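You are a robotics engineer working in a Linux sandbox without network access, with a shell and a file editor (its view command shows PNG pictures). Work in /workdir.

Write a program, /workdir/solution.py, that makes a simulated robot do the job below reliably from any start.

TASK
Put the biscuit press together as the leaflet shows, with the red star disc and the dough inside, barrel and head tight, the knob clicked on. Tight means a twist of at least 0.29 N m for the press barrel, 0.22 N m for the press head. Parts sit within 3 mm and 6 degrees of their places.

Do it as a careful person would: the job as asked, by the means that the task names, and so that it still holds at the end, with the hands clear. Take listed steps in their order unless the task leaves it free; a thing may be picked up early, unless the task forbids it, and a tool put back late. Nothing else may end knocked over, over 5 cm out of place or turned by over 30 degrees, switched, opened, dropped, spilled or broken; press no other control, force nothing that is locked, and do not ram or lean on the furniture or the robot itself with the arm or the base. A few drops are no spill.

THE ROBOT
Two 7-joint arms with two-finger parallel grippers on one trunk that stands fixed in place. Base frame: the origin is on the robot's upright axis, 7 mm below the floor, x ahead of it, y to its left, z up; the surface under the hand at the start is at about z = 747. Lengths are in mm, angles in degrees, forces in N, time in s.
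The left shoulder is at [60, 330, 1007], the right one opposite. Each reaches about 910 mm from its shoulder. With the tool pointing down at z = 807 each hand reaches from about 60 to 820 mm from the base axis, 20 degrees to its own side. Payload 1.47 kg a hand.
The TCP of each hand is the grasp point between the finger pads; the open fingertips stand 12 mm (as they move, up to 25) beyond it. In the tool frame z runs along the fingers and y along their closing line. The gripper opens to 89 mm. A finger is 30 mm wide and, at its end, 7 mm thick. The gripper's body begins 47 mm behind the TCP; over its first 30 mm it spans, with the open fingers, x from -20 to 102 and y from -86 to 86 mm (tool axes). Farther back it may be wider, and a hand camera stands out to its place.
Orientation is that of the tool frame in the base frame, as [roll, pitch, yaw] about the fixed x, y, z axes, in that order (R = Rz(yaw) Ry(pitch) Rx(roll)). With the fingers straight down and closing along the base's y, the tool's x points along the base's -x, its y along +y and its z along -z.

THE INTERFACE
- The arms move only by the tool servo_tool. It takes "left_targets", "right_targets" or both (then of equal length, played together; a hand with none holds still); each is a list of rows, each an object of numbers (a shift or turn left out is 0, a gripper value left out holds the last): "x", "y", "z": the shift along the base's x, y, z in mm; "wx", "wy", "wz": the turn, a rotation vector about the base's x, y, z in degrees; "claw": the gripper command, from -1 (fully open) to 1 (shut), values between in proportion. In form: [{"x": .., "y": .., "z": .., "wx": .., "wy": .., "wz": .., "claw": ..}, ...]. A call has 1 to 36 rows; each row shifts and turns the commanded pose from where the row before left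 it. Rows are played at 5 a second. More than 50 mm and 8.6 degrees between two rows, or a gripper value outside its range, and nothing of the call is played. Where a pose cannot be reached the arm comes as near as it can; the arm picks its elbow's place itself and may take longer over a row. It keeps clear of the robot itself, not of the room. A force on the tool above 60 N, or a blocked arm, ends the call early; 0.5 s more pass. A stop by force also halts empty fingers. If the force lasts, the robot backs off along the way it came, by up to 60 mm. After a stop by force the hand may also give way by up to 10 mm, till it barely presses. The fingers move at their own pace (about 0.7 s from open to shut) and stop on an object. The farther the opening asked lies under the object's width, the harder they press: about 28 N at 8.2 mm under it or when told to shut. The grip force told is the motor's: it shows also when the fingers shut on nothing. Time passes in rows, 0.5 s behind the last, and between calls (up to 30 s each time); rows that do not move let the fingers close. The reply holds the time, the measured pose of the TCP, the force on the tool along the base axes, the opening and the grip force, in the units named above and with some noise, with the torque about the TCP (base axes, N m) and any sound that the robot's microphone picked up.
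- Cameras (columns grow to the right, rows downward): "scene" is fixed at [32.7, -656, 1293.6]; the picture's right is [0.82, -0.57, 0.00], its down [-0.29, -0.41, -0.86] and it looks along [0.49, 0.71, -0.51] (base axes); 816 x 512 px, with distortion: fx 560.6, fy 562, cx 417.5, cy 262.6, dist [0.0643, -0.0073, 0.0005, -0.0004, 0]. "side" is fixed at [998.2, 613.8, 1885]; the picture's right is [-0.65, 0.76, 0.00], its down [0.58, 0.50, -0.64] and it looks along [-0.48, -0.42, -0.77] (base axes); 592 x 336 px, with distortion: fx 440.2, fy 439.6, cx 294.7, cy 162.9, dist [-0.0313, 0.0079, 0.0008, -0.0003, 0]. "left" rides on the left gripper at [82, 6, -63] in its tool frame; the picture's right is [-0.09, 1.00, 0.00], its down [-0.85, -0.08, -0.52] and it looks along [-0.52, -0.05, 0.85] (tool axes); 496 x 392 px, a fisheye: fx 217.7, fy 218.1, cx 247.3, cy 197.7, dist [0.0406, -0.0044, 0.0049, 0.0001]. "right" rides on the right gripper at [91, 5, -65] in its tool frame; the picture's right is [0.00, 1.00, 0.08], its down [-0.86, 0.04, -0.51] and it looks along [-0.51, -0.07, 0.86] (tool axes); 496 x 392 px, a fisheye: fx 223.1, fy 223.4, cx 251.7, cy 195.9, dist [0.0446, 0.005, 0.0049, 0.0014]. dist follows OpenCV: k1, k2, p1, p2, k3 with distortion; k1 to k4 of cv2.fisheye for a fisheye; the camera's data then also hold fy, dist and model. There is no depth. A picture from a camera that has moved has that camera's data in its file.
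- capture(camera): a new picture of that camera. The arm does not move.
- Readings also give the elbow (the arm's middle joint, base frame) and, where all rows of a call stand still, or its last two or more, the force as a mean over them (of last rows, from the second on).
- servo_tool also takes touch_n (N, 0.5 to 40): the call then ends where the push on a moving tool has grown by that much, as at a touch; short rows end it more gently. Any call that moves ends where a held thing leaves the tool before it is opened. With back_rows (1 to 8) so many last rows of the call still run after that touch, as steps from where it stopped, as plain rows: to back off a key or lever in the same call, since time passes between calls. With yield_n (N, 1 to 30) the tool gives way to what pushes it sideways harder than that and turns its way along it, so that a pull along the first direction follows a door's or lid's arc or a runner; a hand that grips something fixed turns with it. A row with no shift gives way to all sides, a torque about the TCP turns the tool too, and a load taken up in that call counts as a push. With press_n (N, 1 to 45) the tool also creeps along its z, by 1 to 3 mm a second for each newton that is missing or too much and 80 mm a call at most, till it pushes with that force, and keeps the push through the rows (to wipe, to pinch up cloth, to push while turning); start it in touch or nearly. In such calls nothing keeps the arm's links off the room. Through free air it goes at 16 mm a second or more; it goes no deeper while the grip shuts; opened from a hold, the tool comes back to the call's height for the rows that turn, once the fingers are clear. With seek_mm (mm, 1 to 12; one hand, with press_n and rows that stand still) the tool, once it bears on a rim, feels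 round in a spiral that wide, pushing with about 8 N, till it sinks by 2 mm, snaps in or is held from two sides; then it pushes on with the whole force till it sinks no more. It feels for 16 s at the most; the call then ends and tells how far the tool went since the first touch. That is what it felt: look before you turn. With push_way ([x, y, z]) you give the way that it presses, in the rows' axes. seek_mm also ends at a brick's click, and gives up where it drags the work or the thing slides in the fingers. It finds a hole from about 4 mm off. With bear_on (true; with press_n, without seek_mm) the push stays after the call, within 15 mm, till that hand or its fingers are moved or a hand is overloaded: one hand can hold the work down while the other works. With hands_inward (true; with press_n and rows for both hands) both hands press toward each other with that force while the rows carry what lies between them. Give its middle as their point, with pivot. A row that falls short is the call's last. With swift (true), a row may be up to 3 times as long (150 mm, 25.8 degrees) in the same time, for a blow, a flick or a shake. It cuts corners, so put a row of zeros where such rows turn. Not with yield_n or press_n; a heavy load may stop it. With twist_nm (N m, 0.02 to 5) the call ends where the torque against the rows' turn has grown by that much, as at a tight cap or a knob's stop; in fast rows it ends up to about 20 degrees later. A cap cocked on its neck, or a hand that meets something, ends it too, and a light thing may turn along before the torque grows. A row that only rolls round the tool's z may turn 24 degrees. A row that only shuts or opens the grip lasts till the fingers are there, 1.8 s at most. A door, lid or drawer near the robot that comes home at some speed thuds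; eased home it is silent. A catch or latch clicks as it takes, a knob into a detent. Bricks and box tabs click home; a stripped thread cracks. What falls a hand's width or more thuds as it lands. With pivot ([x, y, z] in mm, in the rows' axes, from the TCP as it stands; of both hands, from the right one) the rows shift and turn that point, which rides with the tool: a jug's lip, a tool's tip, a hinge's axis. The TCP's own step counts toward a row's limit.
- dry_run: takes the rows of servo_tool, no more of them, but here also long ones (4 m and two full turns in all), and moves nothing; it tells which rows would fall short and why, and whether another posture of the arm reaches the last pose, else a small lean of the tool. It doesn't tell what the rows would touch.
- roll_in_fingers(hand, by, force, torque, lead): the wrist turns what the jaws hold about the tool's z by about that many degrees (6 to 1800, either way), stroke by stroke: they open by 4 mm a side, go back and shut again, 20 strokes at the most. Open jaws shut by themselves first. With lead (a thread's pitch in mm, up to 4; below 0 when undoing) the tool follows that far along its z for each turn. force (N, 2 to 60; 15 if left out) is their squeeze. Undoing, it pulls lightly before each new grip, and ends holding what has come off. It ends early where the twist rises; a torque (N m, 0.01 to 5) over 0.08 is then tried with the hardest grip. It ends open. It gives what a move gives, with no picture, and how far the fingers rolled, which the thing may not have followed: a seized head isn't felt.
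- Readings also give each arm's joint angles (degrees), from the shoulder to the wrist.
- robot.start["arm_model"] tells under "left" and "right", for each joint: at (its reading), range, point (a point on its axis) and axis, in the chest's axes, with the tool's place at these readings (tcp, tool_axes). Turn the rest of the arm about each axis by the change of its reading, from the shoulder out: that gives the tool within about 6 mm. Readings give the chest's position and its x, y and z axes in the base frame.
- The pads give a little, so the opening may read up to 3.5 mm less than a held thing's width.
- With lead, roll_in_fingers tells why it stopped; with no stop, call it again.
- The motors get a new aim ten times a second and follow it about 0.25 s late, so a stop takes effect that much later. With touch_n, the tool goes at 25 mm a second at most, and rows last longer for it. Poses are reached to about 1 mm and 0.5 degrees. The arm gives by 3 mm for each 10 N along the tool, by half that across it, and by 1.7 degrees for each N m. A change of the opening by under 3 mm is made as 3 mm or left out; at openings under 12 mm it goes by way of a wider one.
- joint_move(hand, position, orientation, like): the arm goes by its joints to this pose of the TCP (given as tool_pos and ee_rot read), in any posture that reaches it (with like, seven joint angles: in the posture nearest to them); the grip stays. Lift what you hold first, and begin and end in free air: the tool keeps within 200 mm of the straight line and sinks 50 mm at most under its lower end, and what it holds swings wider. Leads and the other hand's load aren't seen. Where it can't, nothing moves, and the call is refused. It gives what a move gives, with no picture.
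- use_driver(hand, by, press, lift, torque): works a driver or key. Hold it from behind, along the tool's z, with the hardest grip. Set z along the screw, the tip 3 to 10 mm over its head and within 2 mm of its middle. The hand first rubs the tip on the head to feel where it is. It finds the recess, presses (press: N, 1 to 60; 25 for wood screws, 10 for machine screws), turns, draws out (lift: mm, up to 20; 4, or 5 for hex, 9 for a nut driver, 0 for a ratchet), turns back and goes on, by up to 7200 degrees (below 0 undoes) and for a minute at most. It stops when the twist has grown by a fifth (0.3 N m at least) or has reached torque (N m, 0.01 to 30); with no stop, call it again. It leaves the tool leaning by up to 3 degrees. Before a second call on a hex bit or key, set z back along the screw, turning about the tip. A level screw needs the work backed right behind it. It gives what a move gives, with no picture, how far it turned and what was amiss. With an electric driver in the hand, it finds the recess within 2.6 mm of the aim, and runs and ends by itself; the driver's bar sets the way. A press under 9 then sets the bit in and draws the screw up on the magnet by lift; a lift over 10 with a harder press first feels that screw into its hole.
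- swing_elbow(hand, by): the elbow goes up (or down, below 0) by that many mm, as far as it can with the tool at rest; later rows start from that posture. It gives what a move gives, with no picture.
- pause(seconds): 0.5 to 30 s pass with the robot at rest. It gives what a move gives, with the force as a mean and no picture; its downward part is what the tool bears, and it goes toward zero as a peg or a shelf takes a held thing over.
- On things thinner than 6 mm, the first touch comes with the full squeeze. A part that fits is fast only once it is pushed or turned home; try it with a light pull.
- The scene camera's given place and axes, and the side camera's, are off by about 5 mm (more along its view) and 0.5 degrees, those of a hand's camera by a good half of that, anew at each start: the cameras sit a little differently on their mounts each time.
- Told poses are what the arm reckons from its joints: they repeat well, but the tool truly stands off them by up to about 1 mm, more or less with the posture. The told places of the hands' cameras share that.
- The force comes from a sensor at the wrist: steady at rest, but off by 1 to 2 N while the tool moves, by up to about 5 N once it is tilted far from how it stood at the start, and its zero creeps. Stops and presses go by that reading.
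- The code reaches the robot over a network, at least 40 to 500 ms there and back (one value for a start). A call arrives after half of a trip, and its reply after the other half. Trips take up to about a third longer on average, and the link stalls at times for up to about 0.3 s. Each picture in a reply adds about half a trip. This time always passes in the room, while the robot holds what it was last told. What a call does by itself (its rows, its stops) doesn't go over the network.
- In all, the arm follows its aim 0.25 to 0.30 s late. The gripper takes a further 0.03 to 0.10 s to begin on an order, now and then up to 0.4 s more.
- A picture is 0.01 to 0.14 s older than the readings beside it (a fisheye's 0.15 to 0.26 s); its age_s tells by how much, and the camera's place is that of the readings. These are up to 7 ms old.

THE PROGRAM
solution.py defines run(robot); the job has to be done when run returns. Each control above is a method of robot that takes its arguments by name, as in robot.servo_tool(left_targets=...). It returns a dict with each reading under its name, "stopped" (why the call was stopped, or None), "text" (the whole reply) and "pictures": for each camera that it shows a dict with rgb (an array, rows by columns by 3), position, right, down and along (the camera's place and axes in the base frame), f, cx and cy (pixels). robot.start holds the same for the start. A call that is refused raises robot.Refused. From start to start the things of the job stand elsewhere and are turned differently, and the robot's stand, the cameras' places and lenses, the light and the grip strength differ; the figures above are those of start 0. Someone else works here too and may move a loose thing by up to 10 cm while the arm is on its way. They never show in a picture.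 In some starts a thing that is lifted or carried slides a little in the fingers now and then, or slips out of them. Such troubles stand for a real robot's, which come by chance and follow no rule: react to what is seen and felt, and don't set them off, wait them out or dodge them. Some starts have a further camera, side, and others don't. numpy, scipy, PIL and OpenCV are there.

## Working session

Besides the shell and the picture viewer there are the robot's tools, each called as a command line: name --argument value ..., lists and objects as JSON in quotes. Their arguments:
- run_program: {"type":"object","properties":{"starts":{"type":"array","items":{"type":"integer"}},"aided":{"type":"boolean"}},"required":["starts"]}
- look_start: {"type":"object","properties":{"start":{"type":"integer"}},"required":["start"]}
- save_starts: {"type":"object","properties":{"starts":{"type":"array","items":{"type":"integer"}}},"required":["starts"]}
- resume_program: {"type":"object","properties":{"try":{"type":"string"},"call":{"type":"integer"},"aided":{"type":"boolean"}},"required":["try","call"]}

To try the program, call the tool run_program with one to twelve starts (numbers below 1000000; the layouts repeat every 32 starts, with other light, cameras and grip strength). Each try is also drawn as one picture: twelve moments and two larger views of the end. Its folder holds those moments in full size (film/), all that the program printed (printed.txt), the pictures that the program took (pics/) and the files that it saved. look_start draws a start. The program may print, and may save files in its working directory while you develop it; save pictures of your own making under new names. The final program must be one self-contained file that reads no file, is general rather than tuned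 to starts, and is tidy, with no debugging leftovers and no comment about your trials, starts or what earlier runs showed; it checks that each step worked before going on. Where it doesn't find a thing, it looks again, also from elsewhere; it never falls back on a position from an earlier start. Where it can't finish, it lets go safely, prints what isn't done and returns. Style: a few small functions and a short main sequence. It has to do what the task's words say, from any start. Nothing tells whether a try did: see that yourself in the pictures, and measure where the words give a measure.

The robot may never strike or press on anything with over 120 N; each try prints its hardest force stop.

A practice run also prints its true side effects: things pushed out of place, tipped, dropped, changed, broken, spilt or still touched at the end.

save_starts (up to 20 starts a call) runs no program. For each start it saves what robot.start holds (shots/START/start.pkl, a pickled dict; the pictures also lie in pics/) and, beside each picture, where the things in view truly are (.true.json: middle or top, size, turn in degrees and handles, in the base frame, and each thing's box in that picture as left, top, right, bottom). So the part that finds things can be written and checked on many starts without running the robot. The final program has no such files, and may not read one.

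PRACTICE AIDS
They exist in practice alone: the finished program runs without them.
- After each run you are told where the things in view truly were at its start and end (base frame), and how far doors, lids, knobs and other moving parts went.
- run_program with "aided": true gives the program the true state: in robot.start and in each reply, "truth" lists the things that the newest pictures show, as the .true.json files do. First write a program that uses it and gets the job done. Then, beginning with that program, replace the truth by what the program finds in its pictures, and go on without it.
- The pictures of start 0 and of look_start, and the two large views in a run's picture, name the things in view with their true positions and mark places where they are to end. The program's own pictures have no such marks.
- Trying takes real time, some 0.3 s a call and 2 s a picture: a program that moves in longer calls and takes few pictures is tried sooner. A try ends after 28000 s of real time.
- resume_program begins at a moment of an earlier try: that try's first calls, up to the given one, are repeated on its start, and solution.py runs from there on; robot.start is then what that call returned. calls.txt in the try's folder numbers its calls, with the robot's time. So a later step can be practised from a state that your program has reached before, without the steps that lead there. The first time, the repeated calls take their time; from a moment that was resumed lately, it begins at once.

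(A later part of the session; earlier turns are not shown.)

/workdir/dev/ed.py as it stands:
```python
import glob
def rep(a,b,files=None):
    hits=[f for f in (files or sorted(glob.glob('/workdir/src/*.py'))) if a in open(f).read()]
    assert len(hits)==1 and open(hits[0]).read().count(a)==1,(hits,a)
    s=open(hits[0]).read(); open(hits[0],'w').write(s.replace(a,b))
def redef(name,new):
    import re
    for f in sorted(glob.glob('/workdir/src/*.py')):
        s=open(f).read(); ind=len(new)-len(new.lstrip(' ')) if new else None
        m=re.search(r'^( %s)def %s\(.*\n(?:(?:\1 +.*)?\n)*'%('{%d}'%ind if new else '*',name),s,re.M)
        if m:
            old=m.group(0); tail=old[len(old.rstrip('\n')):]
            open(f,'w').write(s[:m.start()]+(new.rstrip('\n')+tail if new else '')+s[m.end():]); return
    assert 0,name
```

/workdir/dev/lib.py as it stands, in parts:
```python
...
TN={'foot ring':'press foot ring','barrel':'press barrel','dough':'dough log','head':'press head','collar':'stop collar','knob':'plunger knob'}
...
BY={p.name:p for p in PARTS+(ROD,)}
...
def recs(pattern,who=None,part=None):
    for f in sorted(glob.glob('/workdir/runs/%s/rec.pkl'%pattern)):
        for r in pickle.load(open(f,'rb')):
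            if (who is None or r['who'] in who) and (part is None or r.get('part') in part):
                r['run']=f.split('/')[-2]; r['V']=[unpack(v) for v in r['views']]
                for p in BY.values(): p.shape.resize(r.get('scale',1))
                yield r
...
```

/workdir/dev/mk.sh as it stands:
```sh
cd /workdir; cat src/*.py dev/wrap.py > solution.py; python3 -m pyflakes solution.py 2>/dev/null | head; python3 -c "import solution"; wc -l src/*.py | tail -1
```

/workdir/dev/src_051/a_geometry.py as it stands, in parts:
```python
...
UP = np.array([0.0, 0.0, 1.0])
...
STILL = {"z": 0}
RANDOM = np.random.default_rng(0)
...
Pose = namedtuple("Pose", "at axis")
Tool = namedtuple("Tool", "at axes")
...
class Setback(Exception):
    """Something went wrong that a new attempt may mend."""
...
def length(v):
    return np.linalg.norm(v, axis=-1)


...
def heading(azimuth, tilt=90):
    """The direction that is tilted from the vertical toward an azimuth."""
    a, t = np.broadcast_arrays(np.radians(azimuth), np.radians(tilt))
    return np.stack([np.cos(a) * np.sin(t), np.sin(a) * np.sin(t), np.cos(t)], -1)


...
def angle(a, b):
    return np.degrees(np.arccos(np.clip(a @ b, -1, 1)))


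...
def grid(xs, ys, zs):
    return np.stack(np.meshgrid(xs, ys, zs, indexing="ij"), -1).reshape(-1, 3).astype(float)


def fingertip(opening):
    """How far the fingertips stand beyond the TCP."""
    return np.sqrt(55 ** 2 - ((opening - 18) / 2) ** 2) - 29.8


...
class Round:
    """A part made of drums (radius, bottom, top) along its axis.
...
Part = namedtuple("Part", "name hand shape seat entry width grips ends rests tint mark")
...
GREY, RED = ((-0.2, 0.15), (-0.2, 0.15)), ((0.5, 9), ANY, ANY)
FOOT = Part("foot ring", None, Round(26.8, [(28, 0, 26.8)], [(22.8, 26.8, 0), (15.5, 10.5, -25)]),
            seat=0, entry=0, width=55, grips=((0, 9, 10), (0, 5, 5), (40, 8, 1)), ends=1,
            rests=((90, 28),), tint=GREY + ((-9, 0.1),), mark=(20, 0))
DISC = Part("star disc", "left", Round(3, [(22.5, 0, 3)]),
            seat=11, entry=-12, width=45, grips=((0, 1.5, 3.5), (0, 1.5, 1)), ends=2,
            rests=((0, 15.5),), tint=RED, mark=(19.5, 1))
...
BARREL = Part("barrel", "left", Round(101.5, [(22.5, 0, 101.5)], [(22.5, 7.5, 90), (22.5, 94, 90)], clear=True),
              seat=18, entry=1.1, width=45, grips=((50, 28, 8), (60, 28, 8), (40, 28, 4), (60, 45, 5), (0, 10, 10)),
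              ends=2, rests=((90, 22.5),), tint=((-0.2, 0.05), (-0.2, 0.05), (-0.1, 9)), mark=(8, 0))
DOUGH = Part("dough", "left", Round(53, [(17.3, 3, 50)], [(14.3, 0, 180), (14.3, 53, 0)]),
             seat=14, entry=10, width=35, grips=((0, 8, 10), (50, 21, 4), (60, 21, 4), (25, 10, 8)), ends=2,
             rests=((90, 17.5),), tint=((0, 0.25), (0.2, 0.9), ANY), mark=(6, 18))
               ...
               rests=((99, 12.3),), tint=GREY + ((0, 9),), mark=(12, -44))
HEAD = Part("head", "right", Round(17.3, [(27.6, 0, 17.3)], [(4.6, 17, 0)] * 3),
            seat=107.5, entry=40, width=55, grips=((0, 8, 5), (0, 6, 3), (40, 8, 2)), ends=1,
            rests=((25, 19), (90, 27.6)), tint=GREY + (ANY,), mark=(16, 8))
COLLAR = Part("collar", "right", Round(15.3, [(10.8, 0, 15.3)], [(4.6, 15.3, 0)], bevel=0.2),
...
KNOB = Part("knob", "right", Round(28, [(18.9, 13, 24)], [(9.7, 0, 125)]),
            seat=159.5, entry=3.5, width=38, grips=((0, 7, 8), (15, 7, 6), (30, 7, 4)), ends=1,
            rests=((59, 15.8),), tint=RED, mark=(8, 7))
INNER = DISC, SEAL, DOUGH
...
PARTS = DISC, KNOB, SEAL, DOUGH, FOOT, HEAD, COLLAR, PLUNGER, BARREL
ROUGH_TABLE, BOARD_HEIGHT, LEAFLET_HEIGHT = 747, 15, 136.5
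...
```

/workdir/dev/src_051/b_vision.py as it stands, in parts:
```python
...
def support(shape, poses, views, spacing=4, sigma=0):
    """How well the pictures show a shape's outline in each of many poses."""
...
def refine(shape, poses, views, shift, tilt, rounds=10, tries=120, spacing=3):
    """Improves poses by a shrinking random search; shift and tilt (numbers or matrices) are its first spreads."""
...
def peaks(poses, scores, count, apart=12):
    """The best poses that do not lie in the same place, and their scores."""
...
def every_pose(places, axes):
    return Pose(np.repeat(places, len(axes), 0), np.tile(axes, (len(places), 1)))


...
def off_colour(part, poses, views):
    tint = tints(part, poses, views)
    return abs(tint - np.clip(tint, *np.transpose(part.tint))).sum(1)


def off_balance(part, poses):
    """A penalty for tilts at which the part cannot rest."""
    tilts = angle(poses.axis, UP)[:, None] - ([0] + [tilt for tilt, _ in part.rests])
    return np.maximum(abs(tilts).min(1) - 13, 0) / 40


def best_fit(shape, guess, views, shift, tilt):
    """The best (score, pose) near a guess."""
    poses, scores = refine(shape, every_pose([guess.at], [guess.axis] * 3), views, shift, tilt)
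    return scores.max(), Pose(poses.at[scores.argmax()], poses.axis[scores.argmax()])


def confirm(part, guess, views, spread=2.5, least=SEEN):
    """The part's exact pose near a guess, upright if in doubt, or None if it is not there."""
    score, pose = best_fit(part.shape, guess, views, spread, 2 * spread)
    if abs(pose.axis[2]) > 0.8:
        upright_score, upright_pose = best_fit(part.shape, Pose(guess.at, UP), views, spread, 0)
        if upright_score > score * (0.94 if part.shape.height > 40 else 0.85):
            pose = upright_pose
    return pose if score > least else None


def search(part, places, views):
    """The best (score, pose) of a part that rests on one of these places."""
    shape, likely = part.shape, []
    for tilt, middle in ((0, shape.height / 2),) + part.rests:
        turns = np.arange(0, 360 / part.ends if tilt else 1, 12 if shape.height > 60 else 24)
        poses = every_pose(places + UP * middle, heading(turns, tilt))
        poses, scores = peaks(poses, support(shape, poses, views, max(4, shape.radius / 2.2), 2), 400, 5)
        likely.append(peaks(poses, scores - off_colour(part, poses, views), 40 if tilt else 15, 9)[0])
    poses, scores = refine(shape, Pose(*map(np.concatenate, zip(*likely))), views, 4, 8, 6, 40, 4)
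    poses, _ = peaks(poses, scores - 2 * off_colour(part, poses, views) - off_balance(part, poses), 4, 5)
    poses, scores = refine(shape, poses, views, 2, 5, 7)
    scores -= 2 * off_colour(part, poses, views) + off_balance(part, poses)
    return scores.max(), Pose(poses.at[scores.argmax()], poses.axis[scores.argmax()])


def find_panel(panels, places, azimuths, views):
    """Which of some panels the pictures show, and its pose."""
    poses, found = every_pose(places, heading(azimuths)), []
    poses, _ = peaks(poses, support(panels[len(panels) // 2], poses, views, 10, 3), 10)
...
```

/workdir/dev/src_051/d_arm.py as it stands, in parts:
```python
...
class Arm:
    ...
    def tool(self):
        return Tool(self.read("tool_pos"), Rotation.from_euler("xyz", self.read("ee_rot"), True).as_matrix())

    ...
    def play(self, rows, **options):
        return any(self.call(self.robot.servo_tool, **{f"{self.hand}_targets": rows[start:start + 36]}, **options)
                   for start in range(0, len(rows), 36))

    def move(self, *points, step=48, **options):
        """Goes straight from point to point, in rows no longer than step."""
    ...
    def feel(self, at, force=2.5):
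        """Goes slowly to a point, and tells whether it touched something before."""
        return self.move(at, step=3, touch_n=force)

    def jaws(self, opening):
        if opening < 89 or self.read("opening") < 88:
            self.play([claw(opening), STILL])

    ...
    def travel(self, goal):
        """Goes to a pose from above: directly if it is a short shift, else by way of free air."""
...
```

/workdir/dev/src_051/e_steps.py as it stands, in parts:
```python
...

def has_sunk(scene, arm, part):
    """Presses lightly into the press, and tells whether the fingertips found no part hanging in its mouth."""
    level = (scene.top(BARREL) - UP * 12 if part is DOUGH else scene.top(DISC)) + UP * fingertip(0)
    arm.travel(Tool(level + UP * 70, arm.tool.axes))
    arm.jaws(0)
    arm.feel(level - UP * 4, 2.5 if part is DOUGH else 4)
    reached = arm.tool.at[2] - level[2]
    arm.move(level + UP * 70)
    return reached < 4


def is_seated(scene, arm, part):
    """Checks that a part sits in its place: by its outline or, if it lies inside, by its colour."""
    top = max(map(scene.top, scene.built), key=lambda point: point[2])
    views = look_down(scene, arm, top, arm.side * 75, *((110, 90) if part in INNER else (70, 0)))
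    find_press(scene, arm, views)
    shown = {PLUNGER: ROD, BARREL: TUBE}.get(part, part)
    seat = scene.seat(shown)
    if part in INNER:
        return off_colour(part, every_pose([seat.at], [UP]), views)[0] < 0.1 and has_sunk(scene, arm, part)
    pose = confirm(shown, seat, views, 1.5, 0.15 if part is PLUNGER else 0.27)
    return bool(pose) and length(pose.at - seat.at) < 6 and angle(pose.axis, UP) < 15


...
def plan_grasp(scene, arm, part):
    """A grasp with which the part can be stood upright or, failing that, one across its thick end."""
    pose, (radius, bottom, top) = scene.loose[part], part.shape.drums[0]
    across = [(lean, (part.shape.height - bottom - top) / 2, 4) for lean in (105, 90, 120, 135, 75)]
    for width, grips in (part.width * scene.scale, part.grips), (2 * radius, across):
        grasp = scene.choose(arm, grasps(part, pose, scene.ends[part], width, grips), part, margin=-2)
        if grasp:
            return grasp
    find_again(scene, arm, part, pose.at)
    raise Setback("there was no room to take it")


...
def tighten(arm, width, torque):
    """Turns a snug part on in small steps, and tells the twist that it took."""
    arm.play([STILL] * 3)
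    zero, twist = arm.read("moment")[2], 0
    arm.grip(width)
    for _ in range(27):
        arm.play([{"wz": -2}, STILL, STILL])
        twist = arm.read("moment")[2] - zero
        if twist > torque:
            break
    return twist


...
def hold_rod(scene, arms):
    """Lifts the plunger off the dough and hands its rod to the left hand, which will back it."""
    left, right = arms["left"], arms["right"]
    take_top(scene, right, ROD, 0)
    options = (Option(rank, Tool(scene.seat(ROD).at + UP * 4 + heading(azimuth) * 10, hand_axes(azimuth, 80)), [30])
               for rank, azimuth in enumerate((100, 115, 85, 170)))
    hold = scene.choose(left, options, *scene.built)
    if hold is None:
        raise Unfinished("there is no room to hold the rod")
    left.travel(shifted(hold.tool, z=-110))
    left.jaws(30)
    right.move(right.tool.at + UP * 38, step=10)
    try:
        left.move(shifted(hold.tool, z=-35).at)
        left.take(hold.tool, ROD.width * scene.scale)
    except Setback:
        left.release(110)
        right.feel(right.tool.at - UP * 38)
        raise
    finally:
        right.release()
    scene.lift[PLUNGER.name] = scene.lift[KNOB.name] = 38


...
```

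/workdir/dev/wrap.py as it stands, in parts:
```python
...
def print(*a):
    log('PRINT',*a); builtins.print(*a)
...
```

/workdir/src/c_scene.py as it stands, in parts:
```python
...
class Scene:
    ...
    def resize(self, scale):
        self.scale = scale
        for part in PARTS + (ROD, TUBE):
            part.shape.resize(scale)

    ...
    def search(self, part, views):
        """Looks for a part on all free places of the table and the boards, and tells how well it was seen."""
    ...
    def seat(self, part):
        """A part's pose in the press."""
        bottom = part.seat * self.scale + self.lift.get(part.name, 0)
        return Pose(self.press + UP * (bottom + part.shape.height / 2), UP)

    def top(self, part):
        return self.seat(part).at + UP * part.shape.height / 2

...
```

```bash
cd /workdir/dev && cat > p9.py <<'EOF'
from ed import *
rep('''FOOT = Part("foot ring", None, Round(26.8, [(28, 0, 26.8)], [(22.8, 26.8, 0), (15.5, 10.5, -25)]),''',
    '''FOOT = Part("foot ring", None, Round(26.8, [(28, 0, 26.8)], [(22.8, 26.8, 0), (15.5, 10.5, -25), (15.5, 0, 180)]),''')
rep('rests=((90, 28),)','rests=((180, 13.4), (90, 28))')
rep('[(4.6, 17, 0)] * 3),','[(4.6, 17, 0), (4.6, 14.5, 215)] * 3 + [(22.8, 0, 180)]),')
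rep('rests=((25, 19), (90, 27.6))','rests=((25, 19), (180, 8.7), (90, 27.6))')
rep('rests=((59, 15.8),)','rests=((59, 15.8), (180, 14), (80, 22))')
redef('off_balance','''def off_balance(part, poses, table):
    """A penalty for tilts at which the part cannot rest, and for a knob that would stand in mid-air."""
    tilts = angle(poses.axis, UP)[:, None] - ([0] + [tilt for tilt, _ in part.rests])
    gaps = poses.at[:, 2:] - part.shape.height / 2 - table - [0, BOARD_HEIGHT]
    afloat = np.maximum(abs(gaps).min(1) - 3, 0) * (abs(poses.axis[:, 2]) > 0.9) * (part is KNOB)
    return np.maximum(abs(tilts).min(1) - 13, 0) / 40 + afloat / 10


def on_a_line(shape, poses, views):
    """A penalty for matches that go on to both sides, as those with a straight edge do."""
    beside = poses.at[:, None] + heading(np.arange(0, 360, 3)) * max(shape.height, 2 * shape.radius)
    scores = support(shape, Pose(beside.reshape(-1, 3), np.repeat(poses.axis, 120, 0)), views, 6, 1)
    return scores.reshape(-1, 2, 60).min(1).max(1)
''')
redef('search','''def search(part, places, views):
    """The best (score, pose) of a part that rests on one of these places."""
    shape, likely = part.shape, []

    def doubts(poses):
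        return 2 * off_colour(part, poses, views) + off_balance(part, poses, places[:, 2].min())

    for tilt, middle in ((0, shape.height / 2),) + part.rests:
        turns = np.arange(0, 360 / part.ends if tilt % 180 else 1, 12 if shape.height > 60 else 24)
        poses = every_pose(places + UP * middle, heading(turns, tilt))
        poses, scores = peaks(poses, support(shape, poses, views, max(4, shape.radius / 2.2), 2), 400, 5)
        likely.append(peaks(poses, scores - off_colour(part, poses, views), 40 if tilt % 180 else 15, 9)[0])
    poses, scores = refine(shape, Pose(*map(np.concatenate, zip(*likely))), views, 4, 8, 6, 40, 4)
    best = np.argsort(doubts(poses) + on_a_line(shape, poses, views) - scores)[:8]
    poses, scores = refine(shape, Pose(poses.at[best], poses.axis[best]), views, 2, 5, 7)
    scores -= doubts(poses) + on_a_line(shape, poses, views)
    return scores.max(), Pose(poses.at[scores.argmax()], poses.axis[scores.argmax()])
''')
rep('Pose(guess.at, UP), views, spread, 0)','Pose(guess.at, UP * np.sign(pose.axis[2])), views, spread, 0)')
rep('for lean in (105, 90, 120, 135, 75)]','for lean in (105, 90, 120, 135, 75)] + [(135, 22, 14)]')
redef('has_sunk','''def prod(arm, point, force):
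    """Presses lightly toward a point with shut fingers, and tells how far over it they stopped."""
    level = point + UP * fingertip(0)
    arm.travel(Tool(level + UP * 70, arm.tool.axes))
    arm.jaws(0)
    arm.feel(level - UP * 4, force)
    reached = arm.tool.at[2] - level[2]
    arm.move(level + UP * 70)
    return reached


def settle(scene, arm, part):
    """Feels that a part does not hang in the mouth of the press; if it is wedged there, its edge is prodded."""
    if part is DOUGH and prod(arm, scene.top(BARREL) - UP * 12, 2.5) > 4:
        raise Setback("it hung in the barrel's mouth")
    if part is not DOUGH and prod(arm, scene.top(DISC), 4) > 4:
        for way in heading(np.arange(0, 360, 60) + RANDOM.uniform(0, 60)):
            prod(arm, scene.top(DISC) + way * 21, 6)
        raise Setback("it lay askew")
''')
rep('''        return off_colour(part, every_pose([seat.at], [UP]), views)[0] < 0.1 and has_sunk(scene, arm, part)''',
'''        settle(scene, arm, part)
        return off_colour(part, every_pose([seat.at], [UP]), views)[0] < 0.1''')
rep('''    for _ in range(27):
        arm.play([{"wz": -2}, STILL, STILL])''','''    for _ in range(54):
        arm.play([{"wz": -1}, STILL, STILL])''')
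rep('''    right.move(right.tool.at + UP * 38, step=10)
    try:
''','''    try:
        right.move(right.tool.at + UP * 38, step=10)
''')
EOF
python3 p9.py; sh mk.sh; cat > t9.py <<'EOF'
from lib import *
# searches again: recorded find_again searches (4 views) + survey for foot/head/knob; prints best upright / upside-down scores
k=0
for r in recs('05[012]_start*',['search','survey']):
    if r['who']=='search' and (r['run'] in('050_start65','052_start93') and r['n']>200 or len(r['V'])>4 and r['n']!=555): continue
    k+=1
    if k%2!=int(sys.argv[1]): continue
    if r['who']=='survey':
        if k%6>1: continue
        tr=r['truth']; tz=tr['disc stand']['foot_top_z'][0]; sc=tr['press barrel']['size'][2]/101.5
        jobs=[(p,np.array(tr[TN[p.name]]['centre']),tr[TN[p.name]]['tilt'],[v for v in r['V'] if p.hand in(None,v.hand)]) for p in(FOOT,HEAD,KNOB)]; R=30
        for p in PARTS: p.shape.resize(sc)
    else: tz=r['table']; jobs=[(BY[r['part']],r['true'],r['tilt'],r['V'])]; R=240
    line='%s %s'%(r['run'][-2:],r.get('n','sv'))
    for p,T,tilt,V in jobs:
        P=grid(np.arange(max(T[0]-R,230),T[0]+R,6)+2,np.arange(T[1]-R,T[1]+R,6)+3,[tz,tz+15])
        s,q=search(p,P,V); line+=' | %s %.2f e%.0f t%.0f/%d l%.2f'%(p.name[:4],s,length(q.at-T),angle(q.axis,UP),tilt,on_a_line(p.shape,Pose(q.at[None],q.axis[None]),V)[0])
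        if p in(FOOT,HEAD,KNOB) and abs(q.axis[2])>.9:
            s2,q2=best_fit(p.shape,Pose(q.at,-q.axis),V,3,4); line+=' flip %.2f'%(s2-off_balance(p,Pose(q2.at[None],q2.axis[None]),tz)[0])
    print(line,flush=True)
EOF
(timeout 560 python3 t9.py 0 > /tmp/a0 & timeout 560 python3 t9.py 1 > /tmp/a1; wait); cat /tmp/a0 /tmp/a1 | sort -k4,4 -s
```

```text
 1414 total
64 195 | barr 0.74 e1 t90/90 l0.10
75 217 | barr 0.70 e1 t89/90 l0.20
82 257 | barr 0.81 e1 t89/90 l0.13
88 192 | barr 0.87 e1 t89/90 l0.02
66 196 | barr 0.78 e1 t91/90 l0.20
79 212 | barr 0.83 e3 t91/90 l0.04
65 189 | barr 0.62 e192 t90/180 l0.04
75 175 | barr 0.75 e1 t89/90 l0.08
75 299 | barr 0.75 e1 t0/0 l0.06
77 320 | barr 0.46 e1 t1/0 l0.06
82 214 | barr 0.78 e1 t91/90 l0.12
95 254 | barr 0.64 e1 t91/90 l0.14
86 641 | coll 0.91 e156 t1/0 l0.04
94 629 | coll 0.90 e1 t3/0 l0.04
94 360 | doug 0.85 e1 t91/90 l0.08
73 344 | doug 0.96 e0 t0/0 l0.07
68 sv | foot 0.85 e1 t3/0 l0.02 flip 0.62 | head 0.53 e2 t29/28 l0.19 | knob 0.74 e1 t6/0 l0.02 flip -0.00
73 sv | foot 0.76 e1 t4/0 l-0.00 flip 0.58 | head 0.85 e2 t9/0 l0.06 flip 0.55 | knob 0.72 e3 t11/0 l0.08 flip 0.35
77 sv | foot 0.82 e4 t1/0 l0.01 flip 0.48 | head 0.93 e4 t2/0 l0.02 flip 0.52 | knob 0.82 e2 t6/0 l0.07 flip 0.27
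77 125 | foot 0.77 e3 t2/0 l0.05 flip 0.56
67 sv | foot 0.77 e2 t1/0 l0.02 flip 0.44 | head 0.66 e2 t9/0 l0.04 flip 0.47 | knob 0.70 e1 t6/0 l0.05 flip -0.01
80 sv | foot 0.82 e1 t1/0 l-0.00 flip 0.50 | head 0.98 e0 t21/21 l0.10 flip 0.58 | knob 0.82 e0 t3/0 l0.07 flip 0.15
64 sv | foot 0.75 e1 t1/0 l0.02 flip 0.46 | head 0.84 e1 t3/0 l0.09 flip 0.56 | knob 0.78 e2 t9/0 l0.03 flip 0.31
69 sv | foot 0.82 e1 t0/0 l0.04 flip 0.57 | head 0.76 e1 t5/0 l0.05 flip 0.49 | knob 0.82 e1 t8/0 l0.08 flip 0.13
77 85 | foot 0.79 e3 t1/0 l0.06 flip 0.56
85 sv | foot 0.71 e3 t1/0 l0.03 flip 0.49 | head 0.72 e1 t5/0 l0.05 flip 0.38 | knob 0.79 e1 t6/0 l0.05 flip -0.09
86 85 | foot 0.88 e2 t1/0 l0.02 flip 0.53
66 sv | foot 0.89 e2 t1/0 l0.03 flip 0.59 | head 0.93 e1 t3/0 l0.06 flip 0.54 | knob 0.74 e1 t1/0 l0.06 flip 0.54
80 96 | foot 0.78 e0 t3/0 l0.02 flip 0.47
93 sv | foot 0.77 e1 t1/0 l0.01 flip 0.53 | head 0.87 e3 t4/0 l0.07 flip 0.61 | knob 0.70 e2 t4/0 l0.05 flip 0.10
94 sv | foot 0.83 e2 t1/0 l0.02 flip 0.52 | head 0.88 e2 t1/0 l0.07 flip 0.60 | knob 0.76 e1 t3/0 l0.05 flip 0.14
66 555 | head 0.79 e2 t177/180 l0.06 flip 0.74
67 516 | head 0.74 e3 t1/0 l0.00 flip 0.45
65 439 | head 1.14 e0 t1/0 l0.06 flip 0.64
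66 500 | head 0.76 e2 t177/180 l0.06 flip 0.72
66 580 | head 0.66 e2 t174/180 l0.03 flip 0.68
67 481 | head 0.52 e205 t82/0 l0.09
79 534 | head 1.00 e1 t3/0 l0.05 flip 0.66
90 625 | knob 0.82 e1 t3/0 l0.05 flip 0.01
91 650 | knob 0.94 e1 t10/0 l0.09 flip 0.56
64 675 | knob 0.82 e0 t2/0 l0.12 flip 0.09
93 135 | star 0.78 e5 t7/41 l0.08
93 167 | star 0.79 e6 t10/41 l0.07
93 199 | star 0.86 e6 t5/41 l0.08
93 151 | star 0.73 e6 t9/41 l0.06
93 183 | star 0.85 e6 t9/41 l0.07
```

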